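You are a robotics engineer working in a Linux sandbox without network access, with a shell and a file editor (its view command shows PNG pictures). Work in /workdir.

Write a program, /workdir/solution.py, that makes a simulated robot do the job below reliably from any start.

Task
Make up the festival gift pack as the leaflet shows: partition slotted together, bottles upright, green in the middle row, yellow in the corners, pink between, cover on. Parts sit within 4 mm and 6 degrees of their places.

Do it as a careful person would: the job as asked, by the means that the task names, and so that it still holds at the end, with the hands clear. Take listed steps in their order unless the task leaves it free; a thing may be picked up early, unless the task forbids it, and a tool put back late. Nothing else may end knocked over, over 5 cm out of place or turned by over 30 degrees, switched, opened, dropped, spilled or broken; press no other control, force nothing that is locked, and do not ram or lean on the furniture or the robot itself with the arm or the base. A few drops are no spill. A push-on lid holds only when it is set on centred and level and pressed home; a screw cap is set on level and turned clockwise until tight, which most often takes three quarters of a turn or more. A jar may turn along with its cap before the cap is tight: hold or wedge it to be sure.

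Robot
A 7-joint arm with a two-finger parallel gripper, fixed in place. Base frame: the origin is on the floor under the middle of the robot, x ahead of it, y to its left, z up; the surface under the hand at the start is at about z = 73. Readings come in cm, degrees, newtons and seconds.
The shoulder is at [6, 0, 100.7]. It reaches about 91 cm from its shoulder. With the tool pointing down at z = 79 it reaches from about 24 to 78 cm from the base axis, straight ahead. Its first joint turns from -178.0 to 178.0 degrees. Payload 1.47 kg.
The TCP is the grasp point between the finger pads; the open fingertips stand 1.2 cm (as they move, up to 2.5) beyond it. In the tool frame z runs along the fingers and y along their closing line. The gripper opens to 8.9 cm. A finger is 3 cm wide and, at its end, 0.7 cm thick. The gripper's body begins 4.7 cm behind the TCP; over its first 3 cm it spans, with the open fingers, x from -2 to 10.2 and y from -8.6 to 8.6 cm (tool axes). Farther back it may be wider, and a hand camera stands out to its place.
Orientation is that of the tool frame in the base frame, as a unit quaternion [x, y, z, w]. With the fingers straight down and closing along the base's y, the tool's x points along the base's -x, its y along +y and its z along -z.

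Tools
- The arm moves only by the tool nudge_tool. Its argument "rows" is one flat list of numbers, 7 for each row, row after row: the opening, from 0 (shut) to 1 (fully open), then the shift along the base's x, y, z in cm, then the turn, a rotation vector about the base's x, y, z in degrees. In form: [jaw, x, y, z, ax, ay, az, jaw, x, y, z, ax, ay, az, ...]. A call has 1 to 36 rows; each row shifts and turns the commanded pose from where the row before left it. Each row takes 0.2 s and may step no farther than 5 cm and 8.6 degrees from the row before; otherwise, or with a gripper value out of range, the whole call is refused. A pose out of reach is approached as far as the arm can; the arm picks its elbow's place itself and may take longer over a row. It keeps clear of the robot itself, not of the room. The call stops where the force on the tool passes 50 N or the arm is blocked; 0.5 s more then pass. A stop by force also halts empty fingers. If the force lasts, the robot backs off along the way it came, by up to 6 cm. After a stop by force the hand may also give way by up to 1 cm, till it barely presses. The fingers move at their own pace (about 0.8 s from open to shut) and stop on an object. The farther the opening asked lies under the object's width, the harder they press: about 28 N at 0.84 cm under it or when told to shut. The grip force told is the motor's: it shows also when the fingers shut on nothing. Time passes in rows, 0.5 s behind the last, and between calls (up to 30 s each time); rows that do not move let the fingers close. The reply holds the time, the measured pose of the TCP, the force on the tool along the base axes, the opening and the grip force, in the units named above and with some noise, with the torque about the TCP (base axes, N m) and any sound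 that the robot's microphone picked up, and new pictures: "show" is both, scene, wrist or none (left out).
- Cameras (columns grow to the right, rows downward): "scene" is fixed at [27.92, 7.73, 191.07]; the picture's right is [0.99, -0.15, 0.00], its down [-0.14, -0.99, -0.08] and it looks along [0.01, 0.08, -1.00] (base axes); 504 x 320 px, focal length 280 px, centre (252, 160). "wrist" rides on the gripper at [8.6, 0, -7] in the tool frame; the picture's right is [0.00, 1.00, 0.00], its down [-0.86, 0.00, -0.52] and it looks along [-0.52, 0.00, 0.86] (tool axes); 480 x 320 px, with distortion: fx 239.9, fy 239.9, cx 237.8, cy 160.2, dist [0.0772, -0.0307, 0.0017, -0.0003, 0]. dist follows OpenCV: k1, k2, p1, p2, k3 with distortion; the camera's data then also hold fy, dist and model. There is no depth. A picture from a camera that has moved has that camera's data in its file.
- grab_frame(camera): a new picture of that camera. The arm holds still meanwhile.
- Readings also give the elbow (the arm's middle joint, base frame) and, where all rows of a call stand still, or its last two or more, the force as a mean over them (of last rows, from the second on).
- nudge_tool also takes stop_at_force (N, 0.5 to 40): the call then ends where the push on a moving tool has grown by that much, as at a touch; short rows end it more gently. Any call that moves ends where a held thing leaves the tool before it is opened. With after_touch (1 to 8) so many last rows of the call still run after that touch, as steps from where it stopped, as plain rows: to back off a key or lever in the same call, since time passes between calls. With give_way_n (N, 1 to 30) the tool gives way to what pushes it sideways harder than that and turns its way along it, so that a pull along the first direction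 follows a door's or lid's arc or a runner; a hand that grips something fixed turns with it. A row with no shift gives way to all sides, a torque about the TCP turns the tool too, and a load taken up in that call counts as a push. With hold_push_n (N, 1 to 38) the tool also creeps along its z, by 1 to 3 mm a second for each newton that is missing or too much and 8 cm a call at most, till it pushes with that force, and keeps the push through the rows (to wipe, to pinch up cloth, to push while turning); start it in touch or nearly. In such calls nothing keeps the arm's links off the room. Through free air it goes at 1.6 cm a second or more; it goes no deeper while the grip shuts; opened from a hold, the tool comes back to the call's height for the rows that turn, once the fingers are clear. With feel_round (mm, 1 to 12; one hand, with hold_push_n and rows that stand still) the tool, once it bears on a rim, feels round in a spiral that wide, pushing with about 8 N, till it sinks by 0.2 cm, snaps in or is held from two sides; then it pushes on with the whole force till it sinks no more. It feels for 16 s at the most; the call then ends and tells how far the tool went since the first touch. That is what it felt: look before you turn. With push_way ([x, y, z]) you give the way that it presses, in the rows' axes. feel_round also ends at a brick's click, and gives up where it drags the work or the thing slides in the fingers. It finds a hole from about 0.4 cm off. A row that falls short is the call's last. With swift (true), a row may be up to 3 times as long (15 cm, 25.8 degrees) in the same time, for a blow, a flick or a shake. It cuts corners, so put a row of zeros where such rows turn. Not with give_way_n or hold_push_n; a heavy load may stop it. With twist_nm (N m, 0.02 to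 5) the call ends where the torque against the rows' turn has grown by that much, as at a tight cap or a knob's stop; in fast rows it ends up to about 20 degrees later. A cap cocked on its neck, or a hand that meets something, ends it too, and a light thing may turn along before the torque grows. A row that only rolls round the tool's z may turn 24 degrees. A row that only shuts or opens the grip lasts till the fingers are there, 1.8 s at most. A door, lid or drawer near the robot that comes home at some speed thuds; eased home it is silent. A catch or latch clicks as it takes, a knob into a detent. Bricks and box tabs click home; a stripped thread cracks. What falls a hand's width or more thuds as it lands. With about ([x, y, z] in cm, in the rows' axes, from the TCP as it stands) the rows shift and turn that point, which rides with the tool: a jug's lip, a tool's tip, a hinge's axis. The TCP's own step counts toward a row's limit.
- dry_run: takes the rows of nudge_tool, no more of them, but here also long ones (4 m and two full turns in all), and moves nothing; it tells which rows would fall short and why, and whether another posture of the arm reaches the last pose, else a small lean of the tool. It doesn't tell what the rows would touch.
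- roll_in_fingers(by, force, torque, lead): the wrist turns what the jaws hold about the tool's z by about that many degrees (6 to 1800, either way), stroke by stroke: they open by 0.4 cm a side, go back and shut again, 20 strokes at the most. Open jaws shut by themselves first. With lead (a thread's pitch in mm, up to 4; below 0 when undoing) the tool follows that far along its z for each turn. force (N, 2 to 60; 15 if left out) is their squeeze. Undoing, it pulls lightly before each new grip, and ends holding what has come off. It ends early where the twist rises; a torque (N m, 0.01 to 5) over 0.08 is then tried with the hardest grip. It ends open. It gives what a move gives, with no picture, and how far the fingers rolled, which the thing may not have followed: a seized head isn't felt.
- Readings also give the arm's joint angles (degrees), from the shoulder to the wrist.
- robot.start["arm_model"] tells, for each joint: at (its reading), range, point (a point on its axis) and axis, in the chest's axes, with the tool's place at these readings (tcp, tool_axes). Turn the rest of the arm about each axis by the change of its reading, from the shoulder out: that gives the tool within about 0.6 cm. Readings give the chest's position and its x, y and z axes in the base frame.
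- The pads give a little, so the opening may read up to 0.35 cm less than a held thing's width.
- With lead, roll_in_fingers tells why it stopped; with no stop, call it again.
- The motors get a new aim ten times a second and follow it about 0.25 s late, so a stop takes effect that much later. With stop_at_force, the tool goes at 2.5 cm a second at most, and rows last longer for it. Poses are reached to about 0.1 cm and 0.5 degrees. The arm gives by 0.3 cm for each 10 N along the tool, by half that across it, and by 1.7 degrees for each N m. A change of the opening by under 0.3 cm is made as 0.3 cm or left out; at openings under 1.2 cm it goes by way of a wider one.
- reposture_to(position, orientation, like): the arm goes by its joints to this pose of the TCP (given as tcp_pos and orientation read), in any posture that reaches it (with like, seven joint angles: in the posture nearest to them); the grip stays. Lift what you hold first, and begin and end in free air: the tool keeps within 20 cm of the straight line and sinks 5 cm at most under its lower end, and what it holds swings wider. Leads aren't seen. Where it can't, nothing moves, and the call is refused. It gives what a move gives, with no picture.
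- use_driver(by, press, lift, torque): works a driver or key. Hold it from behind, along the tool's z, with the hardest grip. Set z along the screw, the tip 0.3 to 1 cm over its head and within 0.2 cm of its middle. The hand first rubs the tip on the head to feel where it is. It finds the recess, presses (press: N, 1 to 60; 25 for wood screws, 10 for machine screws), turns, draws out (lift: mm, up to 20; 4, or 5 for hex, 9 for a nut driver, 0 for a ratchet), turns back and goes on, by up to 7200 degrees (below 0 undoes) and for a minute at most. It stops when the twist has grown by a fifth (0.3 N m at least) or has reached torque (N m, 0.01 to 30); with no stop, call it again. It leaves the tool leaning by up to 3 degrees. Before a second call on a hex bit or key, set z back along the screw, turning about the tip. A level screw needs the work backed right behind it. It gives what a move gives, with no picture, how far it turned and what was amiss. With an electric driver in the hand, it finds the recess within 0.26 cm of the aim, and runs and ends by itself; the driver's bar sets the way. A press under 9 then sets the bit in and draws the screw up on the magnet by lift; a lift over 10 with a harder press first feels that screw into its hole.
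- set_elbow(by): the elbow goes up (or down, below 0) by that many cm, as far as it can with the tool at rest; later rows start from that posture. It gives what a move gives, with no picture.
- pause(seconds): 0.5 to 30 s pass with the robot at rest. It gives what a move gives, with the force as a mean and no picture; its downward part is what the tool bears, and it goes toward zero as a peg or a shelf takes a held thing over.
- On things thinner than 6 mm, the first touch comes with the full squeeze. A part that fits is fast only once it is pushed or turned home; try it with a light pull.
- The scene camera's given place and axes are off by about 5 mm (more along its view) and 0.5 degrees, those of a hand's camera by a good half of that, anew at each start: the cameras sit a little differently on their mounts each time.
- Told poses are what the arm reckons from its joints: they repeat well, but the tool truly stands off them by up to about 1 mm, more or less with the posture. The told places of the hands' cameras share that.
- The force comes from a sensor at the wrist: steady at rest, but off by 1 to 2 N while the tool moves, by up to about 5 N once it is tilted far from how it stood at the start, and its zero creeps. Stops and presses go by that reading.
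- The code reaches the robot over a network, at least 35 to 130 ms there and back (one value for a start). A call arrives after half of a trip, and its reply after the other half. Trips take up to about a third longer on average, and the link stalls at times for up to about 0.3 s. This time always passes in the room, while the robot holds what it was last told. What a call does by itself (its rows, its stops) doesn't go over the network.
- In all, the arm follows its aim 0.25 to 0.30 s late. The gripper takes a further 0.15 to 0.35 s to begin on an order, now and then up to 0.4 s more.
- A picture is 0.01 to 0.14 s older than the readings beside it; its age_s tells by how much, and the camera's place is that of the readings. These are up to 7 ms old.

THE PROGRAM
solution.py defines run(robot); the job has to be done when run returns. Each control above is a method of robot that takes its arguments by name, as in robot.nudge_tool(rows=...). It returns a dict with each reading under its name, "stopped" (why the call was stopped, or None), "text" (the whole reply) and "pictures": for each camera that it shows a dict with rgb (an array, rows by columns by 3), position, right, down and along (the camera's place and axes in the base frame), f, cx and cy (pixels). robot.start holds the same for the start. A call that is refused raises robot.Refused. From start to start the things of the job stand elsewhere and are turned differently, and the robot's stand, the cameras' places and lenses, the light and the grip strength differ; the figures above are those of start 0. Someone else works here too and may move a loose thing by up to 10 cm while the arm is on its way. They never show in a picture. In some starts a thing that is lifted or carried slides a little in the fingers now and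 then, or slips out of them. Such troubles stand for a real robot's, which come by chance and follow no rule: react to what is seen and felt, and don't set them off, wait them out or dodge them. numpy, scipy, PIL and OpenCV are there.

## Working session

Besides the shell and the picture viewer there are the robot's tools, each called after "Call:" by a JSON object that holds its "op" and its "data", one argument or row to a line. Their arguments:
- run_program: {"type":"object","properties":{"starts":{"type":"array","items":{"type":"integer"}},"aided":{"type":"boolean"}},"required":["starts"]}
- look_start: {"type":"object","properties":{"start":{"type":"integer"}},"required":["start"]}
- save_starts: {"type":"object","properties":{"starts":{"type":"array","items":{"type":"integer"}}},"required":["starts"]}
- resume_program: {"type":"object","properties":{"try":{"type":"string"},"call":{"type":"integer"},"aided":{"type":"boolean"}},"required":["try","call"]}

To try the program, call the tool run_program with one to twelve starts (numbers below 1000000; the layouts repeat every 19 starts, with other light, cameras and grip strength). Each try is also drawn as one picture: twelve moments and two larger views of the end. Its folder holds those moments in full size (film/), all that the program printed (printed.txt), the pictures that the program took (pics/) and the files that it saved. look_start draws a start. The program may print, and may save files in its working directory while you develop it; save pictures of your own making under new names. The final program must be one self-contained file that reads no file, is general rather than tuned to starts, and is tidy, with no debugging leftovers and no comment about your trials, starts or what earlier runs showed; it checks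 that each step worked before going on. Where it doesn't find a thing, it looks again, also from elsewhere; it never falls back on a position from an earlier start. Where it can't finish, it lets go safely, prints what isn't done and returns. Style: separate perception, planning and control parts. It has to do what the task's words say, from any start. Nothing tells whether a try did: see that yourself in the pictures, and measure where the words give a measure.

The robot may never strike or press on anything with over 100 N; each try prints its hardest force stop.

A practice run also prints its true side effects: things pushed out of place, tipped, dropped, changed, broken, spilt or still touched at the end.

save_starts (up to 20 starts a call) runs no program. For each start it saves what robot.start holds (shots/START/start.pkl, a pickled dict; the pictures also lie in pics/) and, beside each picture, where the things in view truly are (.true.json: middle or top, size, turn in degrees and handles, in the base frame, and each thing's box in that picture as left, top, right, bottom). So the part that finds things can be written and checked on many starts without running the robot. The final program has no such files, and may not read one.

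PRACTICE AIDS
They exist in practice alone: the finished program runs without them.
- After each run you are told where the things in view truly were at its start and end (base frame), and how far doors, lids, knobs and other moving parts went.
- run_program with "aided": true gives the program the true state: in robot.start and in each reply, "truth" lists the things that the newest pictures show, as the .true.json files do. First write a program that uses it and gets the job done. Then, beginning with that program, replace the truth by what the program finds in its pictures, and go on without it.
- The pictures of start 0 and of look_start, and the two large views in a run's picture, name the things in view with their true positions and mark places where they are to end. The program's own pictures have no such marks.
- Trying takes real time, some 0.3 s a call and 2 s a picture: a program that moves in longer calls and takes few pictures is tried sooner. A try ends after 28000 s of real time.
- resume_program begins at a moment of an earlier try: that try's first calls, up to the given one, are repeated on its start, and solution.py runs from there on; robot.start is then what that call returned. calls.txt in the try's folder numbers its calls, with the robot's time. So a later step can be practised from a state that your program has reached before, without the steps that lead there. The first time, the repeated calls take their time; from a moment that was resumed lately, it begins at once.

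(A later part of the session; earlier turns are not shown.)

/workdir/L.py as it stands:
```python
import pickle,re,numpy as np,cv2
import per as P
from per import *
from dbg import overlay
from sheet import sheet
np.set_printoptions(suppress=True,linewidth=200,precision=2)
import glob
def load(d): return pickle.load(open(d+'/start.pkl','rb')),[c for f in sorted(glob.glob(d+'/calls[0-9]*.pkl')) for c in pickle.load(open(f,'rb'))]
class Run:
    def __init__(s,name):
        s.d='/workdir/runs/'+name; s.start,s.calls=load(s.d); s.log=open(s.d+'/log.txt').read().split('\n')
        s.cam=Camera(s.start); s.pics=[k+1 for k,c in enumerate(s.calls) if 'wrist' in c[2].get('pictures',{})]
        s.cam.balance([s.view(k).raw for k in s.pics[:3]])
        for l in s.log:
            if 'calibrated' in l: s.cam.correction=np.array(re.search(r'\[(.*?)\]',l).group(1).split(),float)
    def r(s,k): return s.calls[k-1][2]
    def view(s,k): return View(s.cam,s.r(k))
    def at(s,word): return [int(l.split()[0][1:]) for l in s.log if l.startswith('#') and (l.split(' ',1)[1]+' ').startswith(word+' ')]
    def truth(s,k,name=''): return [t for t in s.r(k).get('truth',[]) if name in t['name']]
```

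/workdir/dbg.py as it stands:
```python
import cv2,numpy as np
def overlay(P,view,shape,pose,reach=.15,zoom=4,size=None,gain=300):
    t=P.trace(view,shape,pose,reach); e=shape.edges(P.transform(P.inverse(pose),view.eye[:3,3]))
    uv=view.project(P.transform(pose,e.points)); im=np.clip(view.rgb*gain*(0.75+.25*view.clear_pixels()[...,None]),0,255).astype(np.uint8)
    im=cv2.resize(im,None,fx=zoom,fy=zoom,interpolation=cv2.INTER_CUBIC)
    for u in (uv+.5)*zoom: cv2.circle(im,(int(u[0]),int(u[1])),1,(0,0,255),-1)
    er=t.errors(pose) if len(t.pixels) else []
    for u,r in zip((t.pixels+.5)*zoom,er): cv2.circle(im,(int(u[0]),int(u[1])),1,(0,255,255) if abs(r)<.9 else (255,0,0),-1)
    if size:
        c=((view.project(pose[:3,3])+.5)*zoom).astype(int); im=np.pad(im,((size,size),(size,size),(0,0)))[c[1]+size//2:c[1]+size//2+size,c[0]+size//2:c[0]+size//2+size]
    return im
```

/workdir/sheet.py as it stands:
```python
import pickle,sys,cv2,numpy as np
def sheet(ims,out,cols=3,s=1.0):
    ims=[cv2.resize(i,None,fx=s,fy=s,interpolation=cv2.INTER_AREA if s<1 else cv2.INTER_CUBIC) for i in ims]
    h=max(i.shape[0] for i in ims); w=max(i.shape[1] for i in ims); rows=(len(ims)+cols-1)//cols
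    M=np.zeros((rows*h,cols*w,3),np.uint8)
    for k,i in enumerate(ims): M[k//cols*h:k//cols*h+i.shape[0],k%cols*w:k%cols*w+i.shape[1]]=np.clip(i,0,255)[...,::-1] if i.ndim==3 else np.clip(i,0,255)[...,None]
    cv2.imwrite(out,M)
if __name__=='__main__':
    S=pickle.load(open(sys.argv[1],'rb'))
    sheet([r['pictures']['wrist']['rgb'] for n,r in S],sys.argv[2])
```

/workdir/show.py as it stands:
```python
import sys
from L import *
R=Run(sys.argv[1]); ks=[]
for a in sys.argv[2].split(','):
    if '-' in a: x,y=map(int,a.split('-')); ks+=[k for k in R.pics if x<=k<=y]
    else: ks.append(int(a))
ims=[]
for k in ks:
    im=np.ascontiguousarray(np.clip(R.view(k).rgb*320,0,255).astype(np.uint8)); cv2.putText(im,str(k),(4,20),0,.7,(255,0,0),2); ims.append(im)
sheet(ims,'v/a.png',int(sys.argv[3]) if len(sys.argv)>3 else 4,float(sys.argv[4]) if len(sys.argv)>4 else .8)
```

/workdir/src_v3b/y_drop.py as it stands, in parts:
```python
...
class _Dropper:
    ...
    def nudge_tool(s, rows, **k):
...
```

```bash
cd /workdir; grep -n -E '^#(2[4-9][0-9]) ' runs/033_start48/log.txt | cut -c1-220 | head -70; python - <<'E'
from L import *
R=Run('033_start48')
for k in range(250,268):
    n,a,r=R.calls[k-1]
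    rows=np.array(a.get('rows',[0]*7)).reshape(-1,7)
    print(k,n,len(rows),'jaw',rows[-1,0].round(2),'sum',rows[:,1:4].sum(0),{x:a[x] for x in a if x in('stop_at_force','show')},'| pos',r['tcp_pos'],'gap',r['finger_gap'],'gf',r['gripper_force'],'F',r['wrist_force'],r['stopped'])
E
```

```text
106:#240 cap 0 [[67.01 16.32 86.25] yaw -0.0 tilt 0.0 sup 0.83 n 107 sd [0.01 0.01 0.02 0.   0.   0.  ]]
107:#242 gripped 2.88 [-0.   -0.03  0.62]
108:#244 base [[32.35 34.39 79.07] yaw -51.7 tilt 0.0 sup 0.76 n 104 sd [0.01 0.01 0.   0.   0.   0.09]]
109:#247 down [ 0.01  0.01 -0.03]
110:#248 home True [ 0.03  0.04 -0.03]
111:#253 base [[32.32 34.48 79.07] yaw -51.6 tilt 0.0 sup 0.86 n 295 sd [0.01 0.01 0.   0.   0.   0.06]]
112:#253 cells 4 6 ((1 [ 0.04 -0.04 -0.01]) (3 [ 0.08  0.04 -0.08]) (0 [ 0.08  0.08 -0.06]) (6 [-0.48 -0.21 -0.1 ]))
113:#256 cap 0 [[26.07 33.47 86.23] yaw -51.6 tilt 0.0 sup 0.87 n 106 sd [0.01 0.01 0.02 0.   0.   0.  ]]
114:#258 gripped 2.88 [-0.06  0.03  0.55]
115:#258 CENTRE [ 0.47 -0.22  0.04]
116:#260 down [ 0.03  0.08 -0.02]
117:#266 base [[32.33 34.49 79.07] yaw -51.7 tilt 0.0 sup 0.92 n 296 sd [0.01 0.01 0.   0.   0.   0.05]]
118:#266 cells 2 7 ((1 [ 0.05 -0.02 -0.04]) (3 [ 0.09  0.04 -0.07]))
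119:#269 base [[32.33 34.48 79.07] yaw -51.6 tilt 0.0 sup 0.89 n 336 sd [0.01 0.01 0.   0.   0.   0.06]]
120:#269 cells 5 7 ((3 [ 0.07  0.01 -0.07]) (1 [ 0.05 -0.01 -0.06]) (2 [ 0.1  -0.09  0.  ]) (5 [ 0.06 -0.07 -0.08]) (4 [ 0.05  0.05 -0.06]))
121:#272 cap 0 [[26.27 34.06 86.6 ] yaw -51.6 tilt 0.0 sup 0.36 n 46 sd [0.01 0.02 0.04 0.   0.   0.  ]]
122:#272 MISHAP the bottle is no longer where it was
123:#276 base [[32.33 34.48 79.07] yaw -51.7 tilt 0.0 sup 0.88 n 287 sd [0.01 0.01 0.   0.   0.   0.05]]
124:#276 cells 2 7 ((1 [ 0.04 -0.03  0.  ]) (3 [0.05 0.02 0.  ]))
125:#279 base [[32.32 34.47 79.07] yaw -51.6 tilt 0.0 sup 0.86 n 325 sd [0.01 0.01 0.   0.   0.   0.06]]
126:#279 cells 5 7 ((3 [ 0.12  0.04 -0.17]) (1 [ 0.06 -0.01 -0.11]) (2 [ 0.08 -0.08 -0.08]) (5 [ 0.07 -0.01 -0.19]) (4 [ 0.04  0.11 -0.15]))
127:#282 cap 0 [[51.39 -0.3  86.24] yaw -0.0 tilt 0.0 sup 1.00 n 120 sd [0.01 0.01 0.02 0.   0.   0.  ]]
128:#284 gripped 2.88 [0.03 0.04 0.54]
129:#286 base [[32.36 34.37 79.07] yaw -51.8 tilt 0.0 sup 0.91 n 69 sd [0.01 0.02 0.   0.   0.   0.1 ]]
130:#289 down [-0.05  0.04 -0.02]
131:#290 home True [-0.02  0.03 -0.02]
132:#295 base [[32.34 34.47 79.07] yaw -51.7 tilt 0.0 sup 0.77 n 247 sd [0.01 0.01 0.   0.   0.   0.06]]
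133:#295 cells 3 7 ((3 [ 0.06 -0.    0.09]) (1 [ 0.04 -0.04  0.03]) (7 [-0.37 -0.15  0.01]))
134:#298 cap 0 [[26.31 32.85 85.57] yaw -51.7 tilt 0.0 sup 0.39 n 46 sd [0.01 0.02 0.04 0.   0.   0.  ]]
135:#298 MISHAP the bottle is no longer where it was
250 nudge_tool 7 jaw 0.43 sum [ 0.    0.   11.21] {} | pos [26.62, 33.18, 98.09] gap 3.79 gf 0.1 F [-0.8, 0.0, -0.7] None
251 reposture_to 1 jaw 0 sum [0 0 0] {} | pos [26.36, 30.23, 100.1] gap 3.79 gf 0.1 F [-0.9, -0.2, -0.6] None
252 nudge_tool 3 jaw 1.0 sum [-0.  0.  0.] {'show': 'wrist'} | pos [26.37, 30.24, 100.09] gap 8.83 gf 0.0 F [-0.9, 0.0, -0.4] None
253 nudge_tool 6 jaw 1.0 sum [-7.58 -6.38  0.  ] {'show': 'wrist'} | pos [18.85, 23.9, 100.07] gap 8.83 gf 0.0 F [-1.1, -0.3, -0.2] None
254 reposture_to 1 jaw 0 sum [0 0 0] {} | pos [23.53, 29.28, 98.09] gap 8.83 gf 0.0 F [-0.8, -0.4, -0.2] None
255 nudge_tool 3 jaw 0.43 sum [ 0.    0.   -0.35] {'show': 'wrist'} | pos [23.49, 29.23, 97.71] gap 3.79 gf 0.1 F [-1.1, -0.4, 0.0] None
256 nudge_tool 6 jaw 0.43 sum [ 2.57  4.29 -7.1 ] {'show': 'wrist'} | pos [26.04, 33.52, 90.66] gap 3.79 gf 0.1 F [-1.0, -0.4, -0.2] None
257 nudge_tool 10 jaw 0.43 sum [ 0.02 -0.04 -3.84] {'stop_at_force': 5.0} | pos [26.07, 33.54, 86.77] gap 3.79 gf 0.1 F [-0.6, -0.1, -0.2] None
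258 nudge_tool 6 jaw 0.0 sum [0. 0. 0.] {} | pos [26.08, 33.54, 86.78] gap 2.88 gf 23.9 F [-0.6, -0.4, 0.0] None
259 nudge_tool 5 jaw 0.0 sum [ 0.47 -0.22  0.84] {} | pos [26.51, 33.25, 87.63] gap 2.88 gf 24.0 F [-0.7, 0.1, -1.9] None
260 nudge_tool 10 jaw 0.0 sum [ 0.   0.  -1.3] {'stop_at_force': 3.5} | pos [26.57, 33.33, 86.8] gap 2.88 gf 23.7 F [-1.0, -0.5, -0.3] stopped in row 10: the force on the tool changed by as much as was asked; the commanded pose now lies on the row's line, as far along as the tool got
261 nudge_tool 5 jaw 0.0 sum [-0.03 -0.08 -0.68] {'stop_at_force': 7.0} | pos [26.56, 33.3, 86.8] gap 2.88 gf 23.6 F [-1.0, -0.8, 0.4] stopped in row 5: the force on the tool changed by as much as was asked; the commanded pose now lies on the row's line, as far along as the tool got
262 nudge_tool 4 jaw 0.43 sum [0. 0. 0.] {} | pos [26.56, 33.31, 86.79] gap 3.79 gf 0.1 F [-1.3, -0.2, -0.3] None
263 nudge_tool 7 jaw 0.43 sum [ 0.    0.   11.27] {} | pos [26.51, 33.3, 98.1] gap 3.79 gf 0.1 F [-0.8, -0.1, -0.4] None
264 reposture_to 1 jaw 0 sum [0 0 0] {} | pos [26.37, 30.31, 100.07] gap 3.79 gf 0.0 F [-0.4, -0.4, 0.0] None
265 nudge_tool 3 jaw 1.0 sum [0. 0. 0.] {'show': 'wrist'} | pos [26.37, 30.32, 100.06] gap 8.88 gf 0.1 F [-0.7, -0.1, -0.1] None
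266 nudge_tool 6 jaw 1.0 sum [-7.57 -6.39 -0.  ] {'show': 'wrist'} | pos [18.79, 23.95, 100.1] gap 8.88 gf 0.2 F [-0.8, -0.1, -0.3] None
267 reposture_to 1 jaw 0 sum [0 0 0] {} | pos [29.24, 26.81, 104.1] gap 8.88 gf 0.1 F [-1.2, 0.1, -0.5] None
```

```bash
cd /workdir; python - <<'E'
from L import *
R=Run('033_start48')
for k in R.pics:
    if 235<=k<=420:
        out=[]
        for t in R.truth(k):
            if 'pink' in t['name'] or 'bottle' in t['name']:
                p=t.get('middle',t.get('top'))
                if p is not None and np.hypot(p[0]-26.3,p[1]-33.4)<4: out.append((t['name'],p,t.get('size'),t.get('turn'), t.get('tilt')))
        print(k,out)
print(R.truth(266)[0])
E
```

```text
236 []
237 []
239 []
240 []
244 []
252 []
253 []
255 []
256 []
265 []
266 []
268 []
269 []
271 []
272 []
275 []
276 []
278 []
279 []
281 []
282 []
286 []
294 []
295 []
297 []
298 []
301 []
302 []
304 []
305 []
307 []
308 []
317 []
318 []
320 []
321 []
324 []
325 []
327 []
328 []
330 []
331 []
335 []
343 []
344 []
346 []
347 []
350 []
351 []
353 []
354 []
356 []
357 []
360 []
361 []
363 []
364 []
366 []
367 []
371 []
379 []
380 []
382 []
383 []
386 []
387 []
389 []
390 []
392 []
393 []
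396 []
397 []
399 []
400 []
402 []
403 []
407 []
418 []
419 []
{'name': 'gift pack base', 'centre': [32.2, 34.4, 76.0], 'size': [23.1, 17.8, 6.0], 'yaw': -51.0, 'tilt': 0, 'foot_top_z': [73.0, 79.0]}
```

```bash
cd /workdir; python - <<'E'
from L import *
R=Run('033_start48')
for k in R.pics:
    if 244<=k<=420:
        out=[]
        for t in R.truth(k):
            p=t.get('centre')
            if p is not None and np.hypot(p[0]-26.3,p[1]-33.4)<3.5 and 'bottle' in t['name']: out.append((t['name'],p,t.get('yaw'), t.get('tilt'),t['foot_top_z']))
        print(k,out)
E
python show.py 033_start48 253,256,265,266,269,272 3 1
```

```text
244 []
252 []
253 []
255 []
256 []
265 []
266 []
268 []
269 []
271 []
272 []
275 []
276 []
278 []
279 []
281 []
282 []
286 []
294 []
295 []
297 []
298 []
301 []
302 []
304 []
305 []
307 []
308 []
317 []
318 []
320 []
321 []
324 []
325 []
327 []
328 []
330 []
331 []
335 []
343 []
344 []
346 []
347 []
350 []
351 []
353 []
354 []
356 []
357 []
360 []
361 []
363 []
364 []
366 []
367 []
371 []
379 []
380 []
382 []
383 []
386 []
387 []
389 []
390 []
392 []
393 []
396 []
397 []
399 []
400 []
402 []
403 []
407 []
418 []
419 []
```

View /workdir/v/a.png

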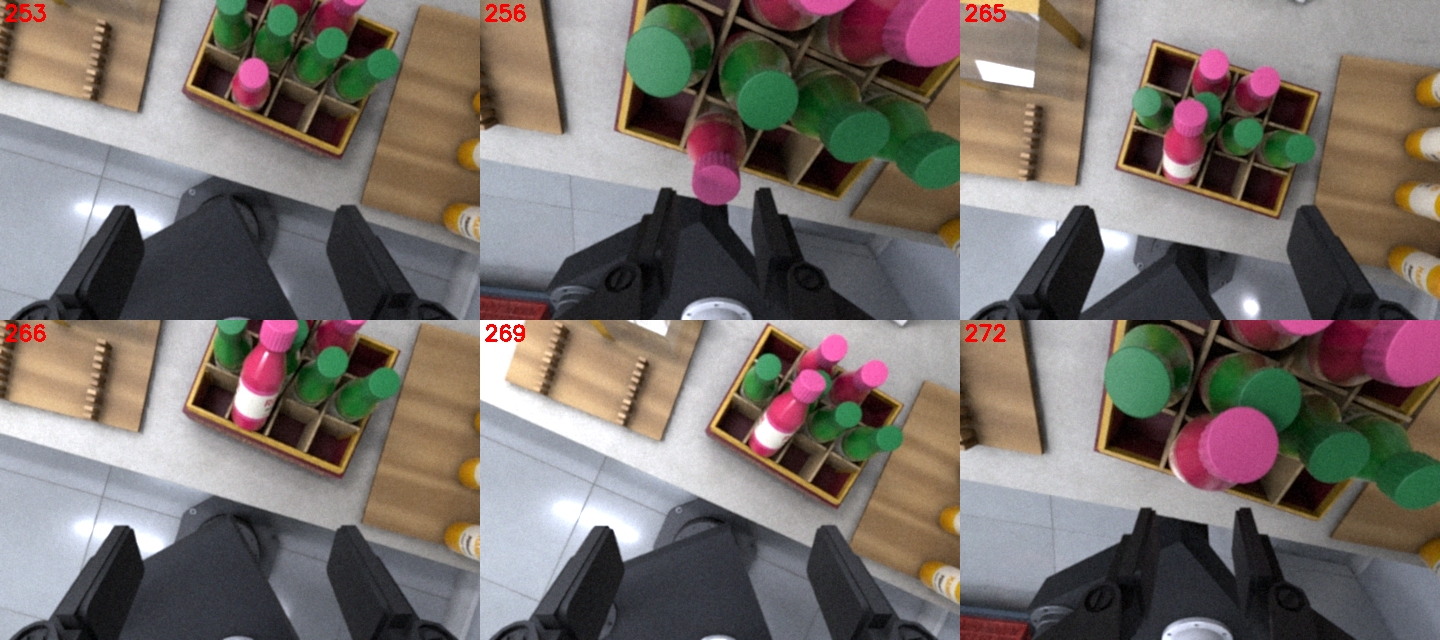

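```bash
cd /workdir; python - <<'E'
from L import *
R=Run('033_start48')
for t in R.truth(266): print(t)
for k in R.pics:
    if 244<=k<=420:
        out=[]
        for t in R.truth(k):
            p=t.get('centre')
            if p is not None and np.hypot(p[0]-26.3,p[1]-33.4)<3 and 'strip' not in t['name'] and 'part' not in t['name']: out.append((t['name'],p,t.get('yaw'), t.get('tilt'),t['foot_top_z']))
        print(k,out)
E
```

```text
{'name': 'gift pack base', 'centre': [32.2, 34.4, 76.0], 'size': [23.1, 17.8, 6.0], 'yaw': -51.0, 'tilt': 0, 'foot_top_z': [73.0, 79.0]}
{'name': 'gift pack cover', 'centre': [14.9, 63.8, 79.5], 'size': [22.9, 17.6, 11.5], 'yaw': -42.0, 'tilt': 0, 'foot_top_z': [73.8, 85.3]}
{'name': 'long partition strip', 'centre': [34.4, 36.0, 76.8], 'size': [20.7, 0.3, 6.0], 'yaw': -51.0, 'tilt': 1, 'foot_top_z': [73.8, 79.8]}
{'name': 'long partition strip', 'centre': [30.1, 32.8, 76.8], 'size': [20.7, 0.3, 6.0], 'yaw': -51.0, 'tilt': 0, 'foot_top_z': [73.8, 79.8]}
{'name': 'short partition strip', 'centre': [32.2, 34.4, 76.8], 'size': [15.4, 0.3, 6.0], 'yaw': -143.0, 'tilt': 1, 'foot_top_z': [73.8, 79.8]}
{'name': 'short partition strip', 'centre': [35.5, 30.2, 76.8], 'size': [15.4, 0.3, 6.0], 'yaw': -142.0, 'tilt': 0, 'foot_top_z': [73.8, 79.8]}
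{'name': 'short partition strip', 'centre': [28.9, 38.5, 76.8], 'size': [15.4, 0.3, 6.0], 'yaw': -144.0, 'tilt': 0, 'foot_top_z': [73.8, 79.8]}
{'name': 'mango sherbet bottle', 'centre': [44.7, 3.4, 80.0], 'size': [4.5, 4.5, 12.4], 'yaw': 157.0, 'tilt': 0, 'foot_top_z': [73.8, 86.2]}
{'name': 'rose sherbet bottle', 'centre': [51.3, -0.2, 80.0], 'size': [4.5, 4.5, 12.4], 'yaw': 65.0, 'tilt': 0, 'foot_top_z': [73.8, 86.2]}
{'name': 'rose sherbet bottle', 'centre': [38.0, 35.5, 80.0], 'size': [4.5, 4.5, 12.4], 'yaw': 92.0, 'tilt': 0, 'foot_top_z': [73.8, 86.2]}
{'name': 'mango sherbet bottle', 'centre': [50.6, 10.8, 80.0], 'size': [4.5, 4.5, 12.4], 'yaw': 56.0, 'tilt': 0, 'foot_top_z': [73.8, 86.2]}
{'name': 'khus sherbet bottle', 'centre': [37.3, 28.1, 80.0], 'size': [4.5, 4.5, 12.4], 'yaw': 67.0, 'tilt': 0, 'foot_top_z': [73.8, 86.2]}
{'name': 'khus sherbet bottle', 'centre': [31.1, 36.4, 80.2], 'size': [4.5, 4.5, 12.4], 'yaw': 102.0, 'tilt': 8, 'foot_top_z': [73.7, 86.7]}
{'name': 'khus sherbet bottle', 'centre': [33.9, 32.3, 80.0], 'size': [4.5, 4.5, 12.4], 'yaw': 72.0, 'tilt': 0, 'foot_top_z': [73.8, 86.2]}
{'name': 'khus sherbet bottle', 'centre': [27.3, 40.5, 80.0], 'size': [4.5, 4.5, 12.4], 'yaw': 62.0, 'tilt': 0, 'foot_top_z': [73.8, 86.2]}
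{'name': 'mango sherbet bottle', 'centre': [55.8, 16.3, 80.0], 'size': [4.5, 4.5, 12.4], 'yaw': 38.0, 'tilt': 0, 'foot_top_z': [73.8, 86.2]}
244 []
252 []
253 []
255 []
256 []
265 []
266 []
268 []
269 []
271 []
272 []
275 []
276 []
278 []
279 []
281 []
282 []
286 []
294 []
295 []
297 []
298 []
301 []
302 []
304 []
305 []
307 []
308 []
317 []
318 []
320 []
321 []
324 []
325 []
327 []
328 []
330 []
331 []
335 []
343 []
344 []
346 []
347 []
350 []
351 []
353 []
354 []
356 []
357 []
360 []
361 []
363 []
364 []
366 []
367 []
371 []
379 []
380 []
382 []
383 []
386 []
387 []
389 []
390 []
392 []
393 []
396 []
397 []
399 []
400 []
402 []
403 []
407 []
418 []
419 []
```

```bash
cd /workdir; sed -n 256,268p runs/033_start48/calls.txt | cut -c1-250; python - <<'E'
from L import *
R=Run('033_start48')
for k in R.pics:
    if 200<=k<=420:
        out=[]
        for t in R.truth(k):
            p=t.get('centre')
            if 'bottle' in t['name'] and (t['tilt']>1 or p[2]>80.1): out.append((t['name'][:4],p,t.get('tilt')))
            if 'short' in t['name']: out.append(t['yaw'])
        print(k,out)
E
cat > solution.py <<'E'
def run(robot):
    def tell(r):
        print(r['time_s'], r['tcp_pos'], r['finger_gap'], r['wrist_force'], [(t['name'][:4], t['centre'], t['tilt']) for t in r.get('truth', []) if 'bottle' in t['name'] and t['centre'][0] < 33])
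    tell(robot.nudge_tool(rows=[0.43, 0, 0, 0, 0, 0, 0], show='both'))
    for k in range(6):
        tell(robot.nudge_tool(rows=[0.43, 0, 0, 1.5, 0, 0, 0], show='both'))
E
```

```text
256 610.9 s nudge_tool
257 613.7 s nudge_tool
258 616.1 s nudge_tool
259 617.7 s nudge_tool
260 620.2 s nudge_tool
261 621.7 s nudge_tool
262 623.5 s nudge_tool
263 625.5 s nudge_tool
264 626.8 s reposture_to
265 628.8 s nudge_tool
266 630.6 s nudge_tool
267 632.2 s reposture_to
268 633.4 s nudge_tool
204 [-141.0, -141.0, -141.0]
205 [-141.0, -141.0, -141.0]
207 [-141.0, -141.0, -141.0]
208 [-141.0, -141.0, -141.0]
212 [-141.0, -141.0, -141.0]
220 [-141.0, -141.0, -141.0]
221 [-141.0, -141.0, -141.0]
223 [-141.0, -141.0, -141.0]
224 [-141.0, -141.0, -141.0]
228 [-141.0, -141.0, -141.0, ('rose', [38.0, 35.6, 94.2], 1)]
236 [-141.0, -141.0, -141.0]
237 [-141.0, -141.0, -141.0]
239 [-141.0, -141.0, -141.0]
240 [-141.0, -141.0, -141.0]
244 [-141.0, -141.0, -141.0]
252 [-142.0, -142.0, -144.0]
253 [-142.0, -142.0, -144.0]
255 [-142.0, -142.0, -144.0]
256 [-142.0, -142.0, -144.0]
265 [-143.0, -142.0, -144.0, ('khus', [31.1, 36.4, 80.2], 8)]
266 [-143.0, -142.0, -144.0, ('khus', [31.1, 36.4, 80.2], 8)]
268 [-143.0, -142.0, -144.0, ('khus', [31.1, 36.4, 80.2], 8)]
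269 [-143.0, -142.0, -144.0, ('khus', [31.1, 36.4, 80.2], 8)]
271 [-143.0, -142.0, -144.0, ('khus', [31.1, 36.4, 80.2], 8)]
272 [-143.0, -142.0, -144.0, ('khus', [31.1, 36.4, 80.2], 8)]
275 [-143.0, -142.0, -144.0, ('khus', [31.1, 36.4, 80.2], 8)]
276 [-143.0, -142.0, -144.0, ('khus', [31.1, 36.4, 80.2], 8)]
278 [-143.0, -142.0, -144.0, ('khus', [31.1, 36.4, 80.2], 8)]
279 [-143.0, -142.0, -144.0, ('khus', [31.1, 36.4, 80.2], 8)]
281 [-143.0, -142.0, -144.0, ('khus', [31.1, 36.4, 80.2], 8)]
282 [-143.0, -142.0, -144.0, ('khus', [31.1, 36.4, 80.2], 8)]
286 [-143.0, -142.0, -144.0, ('rose', [29.8, 29.0, 94.2], 0), ('khus', [31.1, 36.4, 80.2], 8)]
294 [-143.0, -142.0, -144.0, ('khus', [31.1, 36.4, 80.2], 8)]
295 [-143.0, -142.0, -144.0, ('khus', [31.1, 36.4, 80.2], 8)]
297 [-143.0, -142.0, -144.0, ('khus', [31.1, 36.4, 80.2], 8)]
298 [-143.0, -142.0, -144.0, ('khus', [31.1, 36.4, 80.2], 8)]
301 [-143.0, -142.0, -144.0, ('khus', [31.1, 36.4, 80.2], 8)]
302 [-143.0, -142.0, -144.0, ('khus', [31.1, 36.4, 80.2], 8)]
304 [-143.0, -142.0, -144.0, ('khus', [31.1, 36.4, 80.2], 8)]
305 [-143.0, -142.0, -144.0, ('khus', [31.1, 36.4, 80.2], 8)]
307 [-143.0, -142.0, -144.0, ('khus', [31.1, 36.4, 80.2], 8)]
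308 [-143.0, -142.0, -144.0, ('khus', [31.1, 36.4, 80.2], 8)]
317 [-143.0, -142.0, -144.0, ('khus', [31.1, 36.4, 80.2], 8)]
318 [-143.0, -142.0, -144.0, ('khus', [31.1, 36.4, 80.2], 8)]
320 [-143.0, -142.0, -144.0, ('khus', [31.1, 36.4, 80.2], 8)]
321 [-143.0, -142.0, -144.0, ('khus', [31.1, 36.4, 80.2], 8)]
324 [-143.0, -142.0, -144.0, ('khus', [31.1, 36.4, 80.2], 8)]
325 [-143.0, -142.0, -144.0, ('khus', [31.1, 36.4, 80.2], 8)]
327 [-143.0, -142.0, -144.0, ('khus', [31.1, 36.4, 80.2], 8)]
328 [-143.0, -142.0, -144.0, ('khus', [31.1, 36.4, 80.2], 8)]
330 [-143.0, -142.0, -144.0, ('khus', [31.1, 36.4, 80.2], 8)]
331 [-143.0, -142.0, -144.0, ('khus', [31.1, 36.4, 80.2], 8)]
335 [-143.0, -142.0, -144.0, ('khus', [31.1, 36.4, 80.2], 8), ('mang', [31.5, 43.8, 94.3], 0)]
343 [-143.0, -142.0, -144.0, ('khus', [31.1, 36.4, 80.2], 8)]
344 [-143.0, -142.0, -144.0, ('khus', [31.1, 36.4, 80.2], 8)]
346 [-143.0, -142.0, -144.0, ('khus', [31.1, 36.4, 80.2], 8)]
347 [-143.0, -142.0, -144.0, ('khus', [31.1, 36.4, 80.2], 8)]
350 [-143.0, -142.0, -144.0, ('khus', [31.1, 36.4, 80.2], 8)]
351 [-143.0, -142.0, -144.0, ('khus', [31.1, 36.4, 80.2], 8)]
353 [-143.0, -142.0, -144.0, ('khus', [31.1, 36.4, 80.2], 8)]
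354 [-143.0, -142.0, -144.0, ('khus', [31.1, 36.4, 80.2], 8)]
356 [-143.0, -142.0, -144.0, ('khus', [31.1, 36.4, 80.2], 8)]
357 [-143.0, -142.0, -144.0, ('khus', [31.1, 36.4, 80.2], 8)]
360 [-143.0, -142.0, -144.0, ('khus', [31.1, 36.4, 80.2], 8)]
361 [-143.0, -142.0, -144.0, ('khus', [31.1, 36.4, 80.2], 8)]
363 [-143.0, -142.0, -144.0, ('khus', [31.1, 36.4, 80.2], 8)]
364 [-143.0, -142.0, -144.0, ('khus', [31.1, 36.4, 80.2], 8)]
366 [-143.0, -142.0, -144.0, ('khus', [31.1, 36.4, 80.2], 8)]
367 [-143.0, -142.0, -144.0, ('khus', [31.1, 36.4, 80.2], 8)]
371 [-143.0, -142.0, -144.0, ('mang', [41.3, 31.4, 93.8], 0), ('khus', [31.1, 36.4, 80.2], 8)]
379 [-143.0, -142.0, -144.0, ('khus', [31.1, 36.4, 80.2], 8)]
380 [-143.0, -142.0, -144.0, ('khus', [31.1, 36.4, 80.2], 8)]
382 [-143.0, -142.0, -144.0, ('khus', [31.1, 36.4, 80.2], 8)]
383 [-143.0, -142.0, -144.0, ('khus', [31.1, 36.4, 80.2], 8)]
386 [-143.0, -142.0, -144.0, ('khus', [31.1, 36.4, 80.2], 8)]
387 [-143.0, -142.0, -144.0, ('khus', [31.1, 36.4, 80.2], 8)]
389 [-143.0, -142.0, -144.0, ('khus', [31.1, 36.4, 80.2], 8)]
390 [-143.0, -142.0, -144.0, ('khus', [31.1, 36.4, 80.2], 8)]
392 [-143.0, -142.0, -144.0, ('khus', [31.1, 36.4, 80.2], 8)]
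393 [-143.0, -142.0, -144.0, ('khus', [31.1, 36.4, 80.2], 8)]
396 [-143.0, -142.0, -144.0, ('khus', [31.1, 36.4, 80.2], 8)]
397 [-143.0, -142.0, -144.0, ('khus', [31.1, 36.4, 80.2], 8)]
399 [-143.0, -142.0, -144.0, ('khus', [31.1, 36.4, 80.2], 8)]
400 [-143.0, -142.0, -144.0, ('khus', [31.1, 36.4, 80.2], 8)]
402 [-143.0, -142.0, -144.0, ('khus', [31.1, 36.4, 80.2], 8)]
403 [-143.0, -142.0, -144.0, ('khus', [31.1, 36.4, 80.2], 8)]
407 [-139.0, -140.0, -141.0]
418 [-139.0, -140.0, -141.0]
419 [-139.0, -140.0, -141.0]
```

Call:
{"op": "resume_program", "data": {
  "try": "033_start48",
  "call": 262,
  "aided": true
}}

```text
start 48: the program ran to its end; ended at 629 s after 7 calls; force stops 0; side effects: none; picture: runs/034_start48/film.png
truly, at the start (base frame, cm): gift pack base middle [32.2, 34.4, 76.0], turned -51.0 degrees; gift pack cover middle [15.1, 64.0, 79.5], turned -42.0 degrees; long partition strip middle [6.4, 54.2, 76.8], turned -42.0 degrees; long partition strip middle [7.9, 55.9, 76.8], turned -42.0 degrees; short partition strip middle [1.8, 49.1, 76.8], turned -42.0 degrees; short partition strip middle [3.3, 50.8, 76.8], turned -42.0 degrees; short partition strip middle [4.8, 52.5, 76.8], turned -42.0 degrees; mango sherbet bottle middle [44.7, 3.4, 80.0], turned 157.0 degrees; rose sherbet bottle middle [51.3, -0.2, 80.0], turned 65.0 degrees; rose sherbet bottle middle [56.5, 5.3, 80.0], turned 47.0 degrees; mango sherbet bottle middle [50.6, 10.8, 80.0], turned 56.0 degrees; khus sherbet bottle middle [38.3, 10.7, 80.0], turned 43.0 degrees; khus sherbet bottle middle [44.8, 16.3, 80.0], turned 65.0 degrees; khus sherbet bottle middle [50.0, 21.8, 80.0], turned 47.0 degrees; khus sherbet bottle middle [55.2, 27.3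, 80.0], turned 29.0 degrees; mango sherbet bottle middle [55.8, 16.3, 80.0], turned 38.0 degrees
truly, at the end (base frame, cm): gift pack base middle [32.2, 34.4, 76.0], turned -51.0 degrees; gift pack cover middle [14.9, 63.8, 79.5], turned -42.0 degrees; long partition strip middle [34.3, 36.0, 76.8], turned -51.0 degrees; long partition strip middle [30.1, 32.8, 76.8], turned -51.0 degrees; short partition strip middle [32.2, 34.4, 76.8], turned -142.0 degrees; short partition strip middle [35.5, 30.2, 76.8], turned -142.0 degrees; short partition strip middle [28.9, 38.5, 76.8], turned -144.0 degrees; mango sherbet bottle middle [44.7, 3.4, 80.0], turned 157.0 degrees; rose sherbet bottle middle [51.3, -0.2, 80.0], turned 65.0 degrees; rose sherbet bottle middle [38.0, 35.5, 80.0], turned 92.0 degrees; mango sherbet bottle middle [50.6, 10.8, 80.0], turned 56.0 degrees; khus sherbet bottle middle [37.3, 28.1, 80.0], turned 67.0 degrees; khus sherbet bottle middle [30.7, 36.4, 80.0], turned 98.0 degrees; khus sherbet bottle middle [33.9, 32.3, 80.0], turned 72.0 degrees; khus sherbet bottle middle [27.3, 40.5, 80.0], turned 62.0 degrees; mango sherbet bottle middle [55.8, 16.3, 80.0], turned 38.0 degrees
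624.2 [26.55, 33.32, 86.81] 3.79 [-1.1, -0.5, -0.4] [('khus', [30.7, 36.4, 80.0], 0), ('khus', [27.3, 40.5, 80.0], 0)]
625.1 [26.5, 33.22, 88.21] 3.79 [-0.7, -0.4, -1.9] [('khus', [30.7, 36.4, 80.0], 0), ('khus', [27.3, 40.5, 80.0], 0)]
625.9 [26.49, 33.26, 89.86] 3.79 [-1.0, -0.2, -0.2] [('khus', [30.7, 36.4, 80.0], 0), ('khus', [27.3, 40.5, 80.0], 0)]
626.7 [26.48, 33.24, 91.34] 3.79 [-0.8, -0.3, 0.1] [('khus', [30.7, 36.4, 80.0], 0), ('khus', [27.3, 40.5, 80.0], 0)]
627.5 [26.47, 33.24, 92.84] 3.79 [-1.0, -0.4, 0.0] [('khus', [30.7, 36.4, 80.0], 0), ('khus', [27.3, 40.5, 80.0], 0)]
628.2 [26.56, 33.29, 94.33] 3.79 [-1.1, -0.5, -0.1] [('khus', [30.7, 36.4, 80.0], 0), ('khus', [27.3, 40.5, 80.0], 0)]
629.0 [26.53, 33.27, 95.82] 3.79 [-1.0, -0.4, -0.3] [('khus', [30.7, 36.4, 80.0], 0), ('khus', [27.3, 40.5, 80.0], 0)]
```

```bash
cd /workdir; ls runs/034_start48/pics | head -40; python - <<'E'
import cv2,glob,numpy as np
fs=sorted(glob.glob('runs/034_start48/pics/*wrist.png'))[-7:]
ims=[cv2.resize(cv2.imread(f)[100:300,140:340],(400,400),interpolation=cv2.INTER_CUBIC) for f in fs]
ims.append(np.zeros_like(ims[0]))
cv2.imwrite('v/a.png',np.vstack([np.hstack(ims[:4]),np.hstack(ims[4:8])]))
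E
```

```text
312_scene.json
312_scene.png
312_wrist.json
312_wrist.png
313_scene.json
313_scene.png
313_wrist.json
313_wrist.png
314_scene.json
314_scene.png
314_wrist.json
314_wrist.png
315_scene.json
315_scene.png
315_wrist.json
315_wrist.png
316_scene.json
316_scene.png
316_wrist.json
316_wrist.png
317_scene.json
317_scene.png
317_wrist.json
317_wrist.png
318_scene.json
318_scene.png
318_wrist.json
318_wrist.png
```

View /workdir/v/a.png

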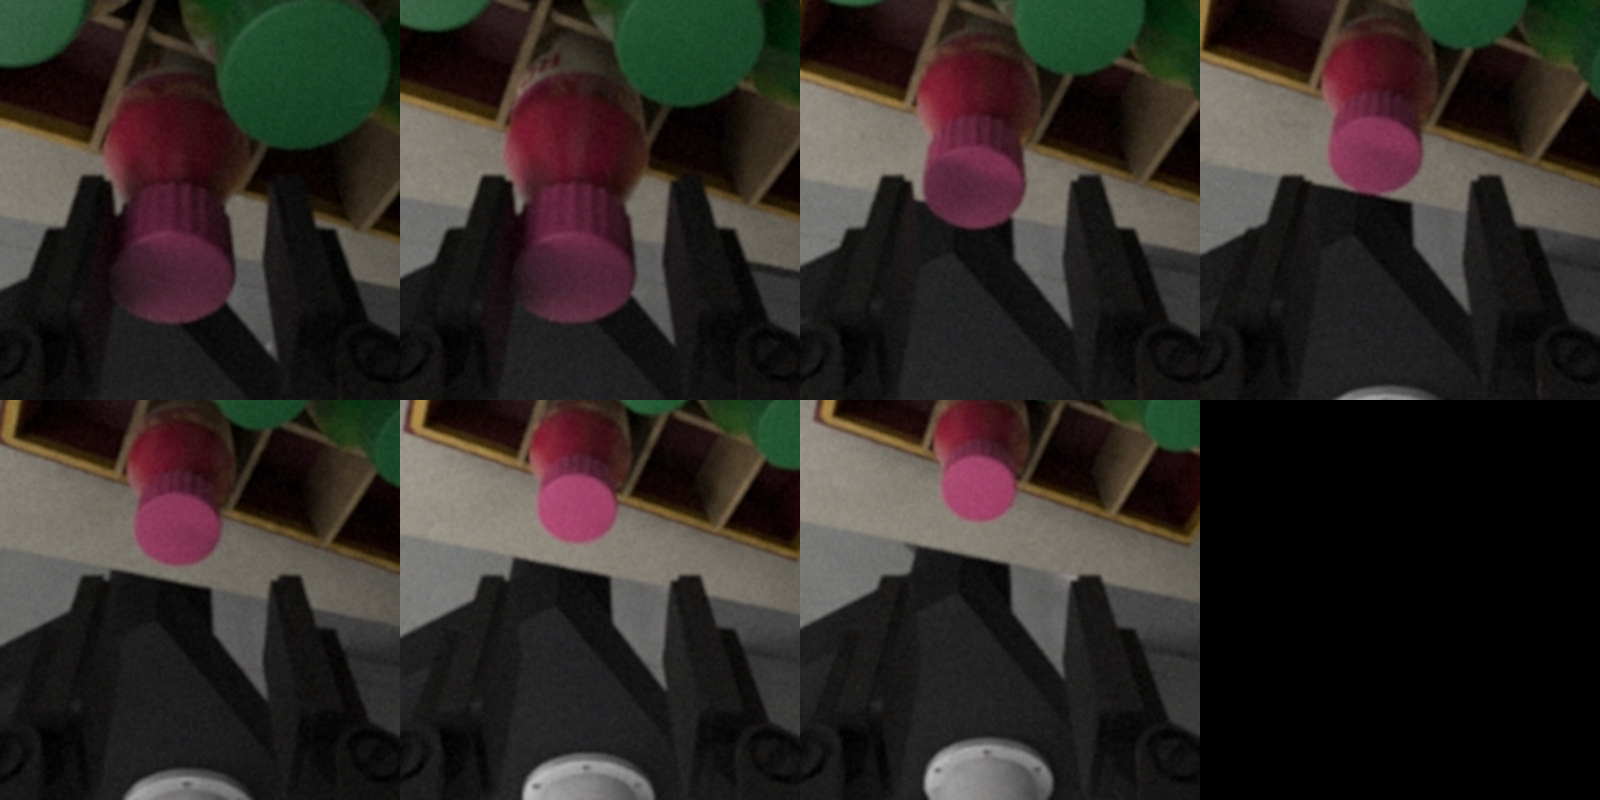

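```bash
cd /workdir; ls runs | tr '\n' ' ' | cut -c1-3000; echo; grep -c CENTRE runs/0*/log.txt | grep -v ':0'; grep -h -B3 CENTRE runs/0*/log.txt | grep -E 'cells|CENTRE' | cut -c1-200 | head -40
```

```text
002_start1 003_start0 004_start0 005_start0 006_start1 006_start11 006_start14 006_start16 006_start2 006_start3 006_start8 006_start9 007_start0 007_start1 008_start0 008_start1 009_start0 010_start0 010_start1 011_start0 012_start0 013_start0 013_start2 013_start3 013_start4 013_start5 013_start6 014_start0 014_start3 014_start5 015_start1 015_start10 015_start12 015_start2 015_start5 015_start7 016_start11 016_start13 016_start14 016_start15 016_start16 016_start17 016_start18 016_start2 016_start4 016_start6 016_start8 016_start9 017_start0 017_start11 017_start14 017_start2 017_start6 017_start8 018_start20 018_start21 018_start22 018_start23 018_start24 018_start25 019_start21 019_start23 019_start26 019_start27 019_start28 019_start29 019_start30 019_start31 019_start32 019_start33 019_start34 019_start35 020_start0 020_start1 020_start2 020_start3 020_start4 020_start5 020_start7 020_start8 021_start0 021_start2 021_start5 021_start8 022_start2 022_start5 022_start8 023_start10 023_start13 023_start33 023_start36 023_start37 023_start38 023_start39 023_start9 024_start0 024_start1 024_start11 024_start12 024_start14 024_start2 024_start3 024_start4 024_start5 024_start6 024_start7 024_start8 025_start0 025_start1 025_start11 025_start12 025_start14 025_start2 025_start3 025_start4 025_start5 025_start6 025_start7 025_start8 026_start0 026_start11 026_start12 026_start2 026_start3 026_start4 026_start6 026_start7 027_start1 027_start11 027_start12 027_start3 027_start4 027_start6 027_start7 028_start1 028_start11 028_start12 028_start6 029_start12 030_start11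 030_start12 030_start3 030_start4 030_start6 030_start7 031_start12 032_start11 032_start12 032_start4 032_start6 032_start7 033_start40 033_start41 033_start42 033_start43 033_start44 033_start45 033_start46 033_start47 033_start48 033_start49 033_start50 033_start51 034_start48 

runs/018_start21/log.txt:1
runs/018_start25/log.txt:1
runs/019_start21/log.txt:1
runs/019_start28/log.txt:2
runs/019_start31/log.txt:2
runs/023_start36/log.txt:1
runs/027_start11/log.txt:1
runs/027_start12/log.txt:1
runs/027_start3/log.txt:1
runs/027_start6/log.txt:1
runs/028_start11/log.txt:1
runs/028_start12/log.txt:1
runs/028_start6/log.txt:1
runs/030_start11/log.txt:1
runs/030_start12/log.txt:1
runs/030_start6/log.txt:1
runs/032_start4/log.txt:1
runs/032_start6/log.txt:1
runs/033_start40/log.txt:1
runs/033_start41/log.txt:1
runs/033_start42/log.txt:3
runs/033_start43/log.txt:1
runs/033_start48/log.txt:4
runs/033_start49/log.txt:2
runs/033_start51/log.txt:1
#156 cells 3 2 ((1 [-0.11  0.01  0.11]) (2 [-0.28  0.    0.05]) (0 [0.03 0.01 0.06]))
#161 CENTRE [ 0.05 -0.27 -0.03]
#288 cells 11 11 ((2 [ 0.03  0.17 -0.01]) (3 [ 0.02  0.03 -0.15]) (0 [ 0.05  0.05 -0.03]) (1 [ 0.09  0.04 -0.04]) (6 [ 0.01  0.   -0.04]) (7 [-0.02 -0.05 -0.03]) (4 [-0.04 -0.06 -0.  ]) (5 [ 0.07  0.0
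#293 CENTRE [ 0.08 -0.2   0.01]
#306 cells 6 11 ((2 [-0.25  0.05  0.01]) (0 [-0.05  0.07 -0.04]) (3 [-0.01  0.02  0.01]) (1 [-0.01  0.12  0.01]) (7 [ 0.06  0.03 -0.01]) (11 [ 0.03 -0.04  0.13]))
#311 CENTRE [ 0.04 -0.26  0.  ]
#224 cells 4 6 ((1 [ 0.06 -0.02  0.06]) (3 [-0.09 -0.11  0.12]) (0 [ 0.03 -0.11 -0.04]) (6 [0.4  0.28 0.09]))
#229 CENTRE [-0.49  0.02  0.02]
#285 cells 7 9 ((2 [-0.03 -0.15 -0.1 ]) (3 [-0.06  0.02  0.06]) (1 [0.06 0.05 0.01]) (4 [-0.04 -0.04 -0.1 ]) (5 [-0.26 -0.04 -0.06]) (8 [-0.07 -0.03 -0.07]) (9 [-0.04 -0.03  0.01]))
#290 CENTRE [ 0.21 -0.25  0.05]
#231 cells 4 6 ((2 [-0.03  0.09  0.03]) (0 [0.06 0.02 0.03]) (6 [ 0.4  -0.05 -0.01]) (4 [ 0.09 -0.03  0.05]))
#236 CENTRE [-0.39 -0.08  0.08]
#276 cells 6 8 ((1 [-0.02  0.04  0.01]) (2 [-0.03  0.12  0.02]) (0 [ 0.07  0.06 -0.04]) (7 [-0.08  0.09 -0.06]) (4 [ 0.11  0.03 -0.08]) (8 [ 0.32 -0.25 -0.01]))
#281 CENTRE [-0.47  0.25  0.16]
#297 cells 4 7 ((3 [-0.07  0.02 -0.  ]) (1 [-0.02  0.06 -0.1 ]) (7 [-0.35 -0.2  -0.07]) (6 [-0.04  0.03 -0.12]))
#303 CENTRE [ 0.26 -0.29  0.12]
#136 CENTRE [-3.9   3.64 -0.  ]
#126 CENTRE [-3.57  4.12 -0.  ]
#56 CENTRE [-4.42  3.55 -0.  ]
#112 CENTRE [-2.84  2.92 -0.  ]
#57 CENTRE [-3.56  3.28 -0.  ]
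#103 CENTRE [-3.15  3.7   0.  ]
#125 CENTRE [-2.99  3.04 -0.  ]
#122 CENTRE [-3.75  3.46  0.  ]
#110 CENTRE [-3.4   4.02  0.  ]
#156 CENTRE [-2.85  2.93  0.  ]
#135 CENTRE [-3.32  3.61 -0.  ]
#153 CENTRE [-3.64  3.6   0.  ]
#320 cells 6 11 ((2 [-0.26  0.03 -0.07]) (3 [ 0.09 -0.14 -0.08]) (0 [-0.06  0.   -0.06]) (1 [-0.13 -0.07 -0.05]) (7 [-0.08 -0.   -0.07]) (11 [-0.03 -0.09  0.02]))
#325 CENTRE [ 0.06 -0.26  0.09]
#217 cells 6 5 ((1 [-0.07  0.1   0.03]) (3 [-0.09 -0.03  0.03]) (2 [0.01 0.07 0.03]) (0 [0.19 0.16 0.03]) (4 [-0.04 -0.12 -0.02]) (5 [-0.01 -0.   -0.06]))
#222 CENTRE [-0.2   0.08  0.05]
#155 cells 2 1 ((1 [ 0.27 -0.18  0.08]) (0 [-0.05  0.2   0.05]))
#160 CENTRE [-0.34 -0.08 -0.05]
#184 cells 2 2 ((0 [-0.07  0.19  0.07]) (2 [-0.22  0.26  0.05]))
#189 CENTRE [ 0.3  -0.11  0.  ]
#293 cells 7 8 ((2 [-0.08  0.01  0.12]) (0 [-0.06  0.25  0.09]) (1 [-0.05  0.02  0.09]) (6 [-0.1  -0.03  0.08]) (7 [-0.02  0.09  0.09]) (4 [ 0.05 -0.03  0.04]) (8 [ 0.07 -0.07  0.05]))
#298 CENTRE [ 0.12 -0.22 -0.09]
#146 cells 1 0 ((0 [ 0.05 -0.28  0.06]))
#151 CENTRE [-0.2   0.14  0.03]
```

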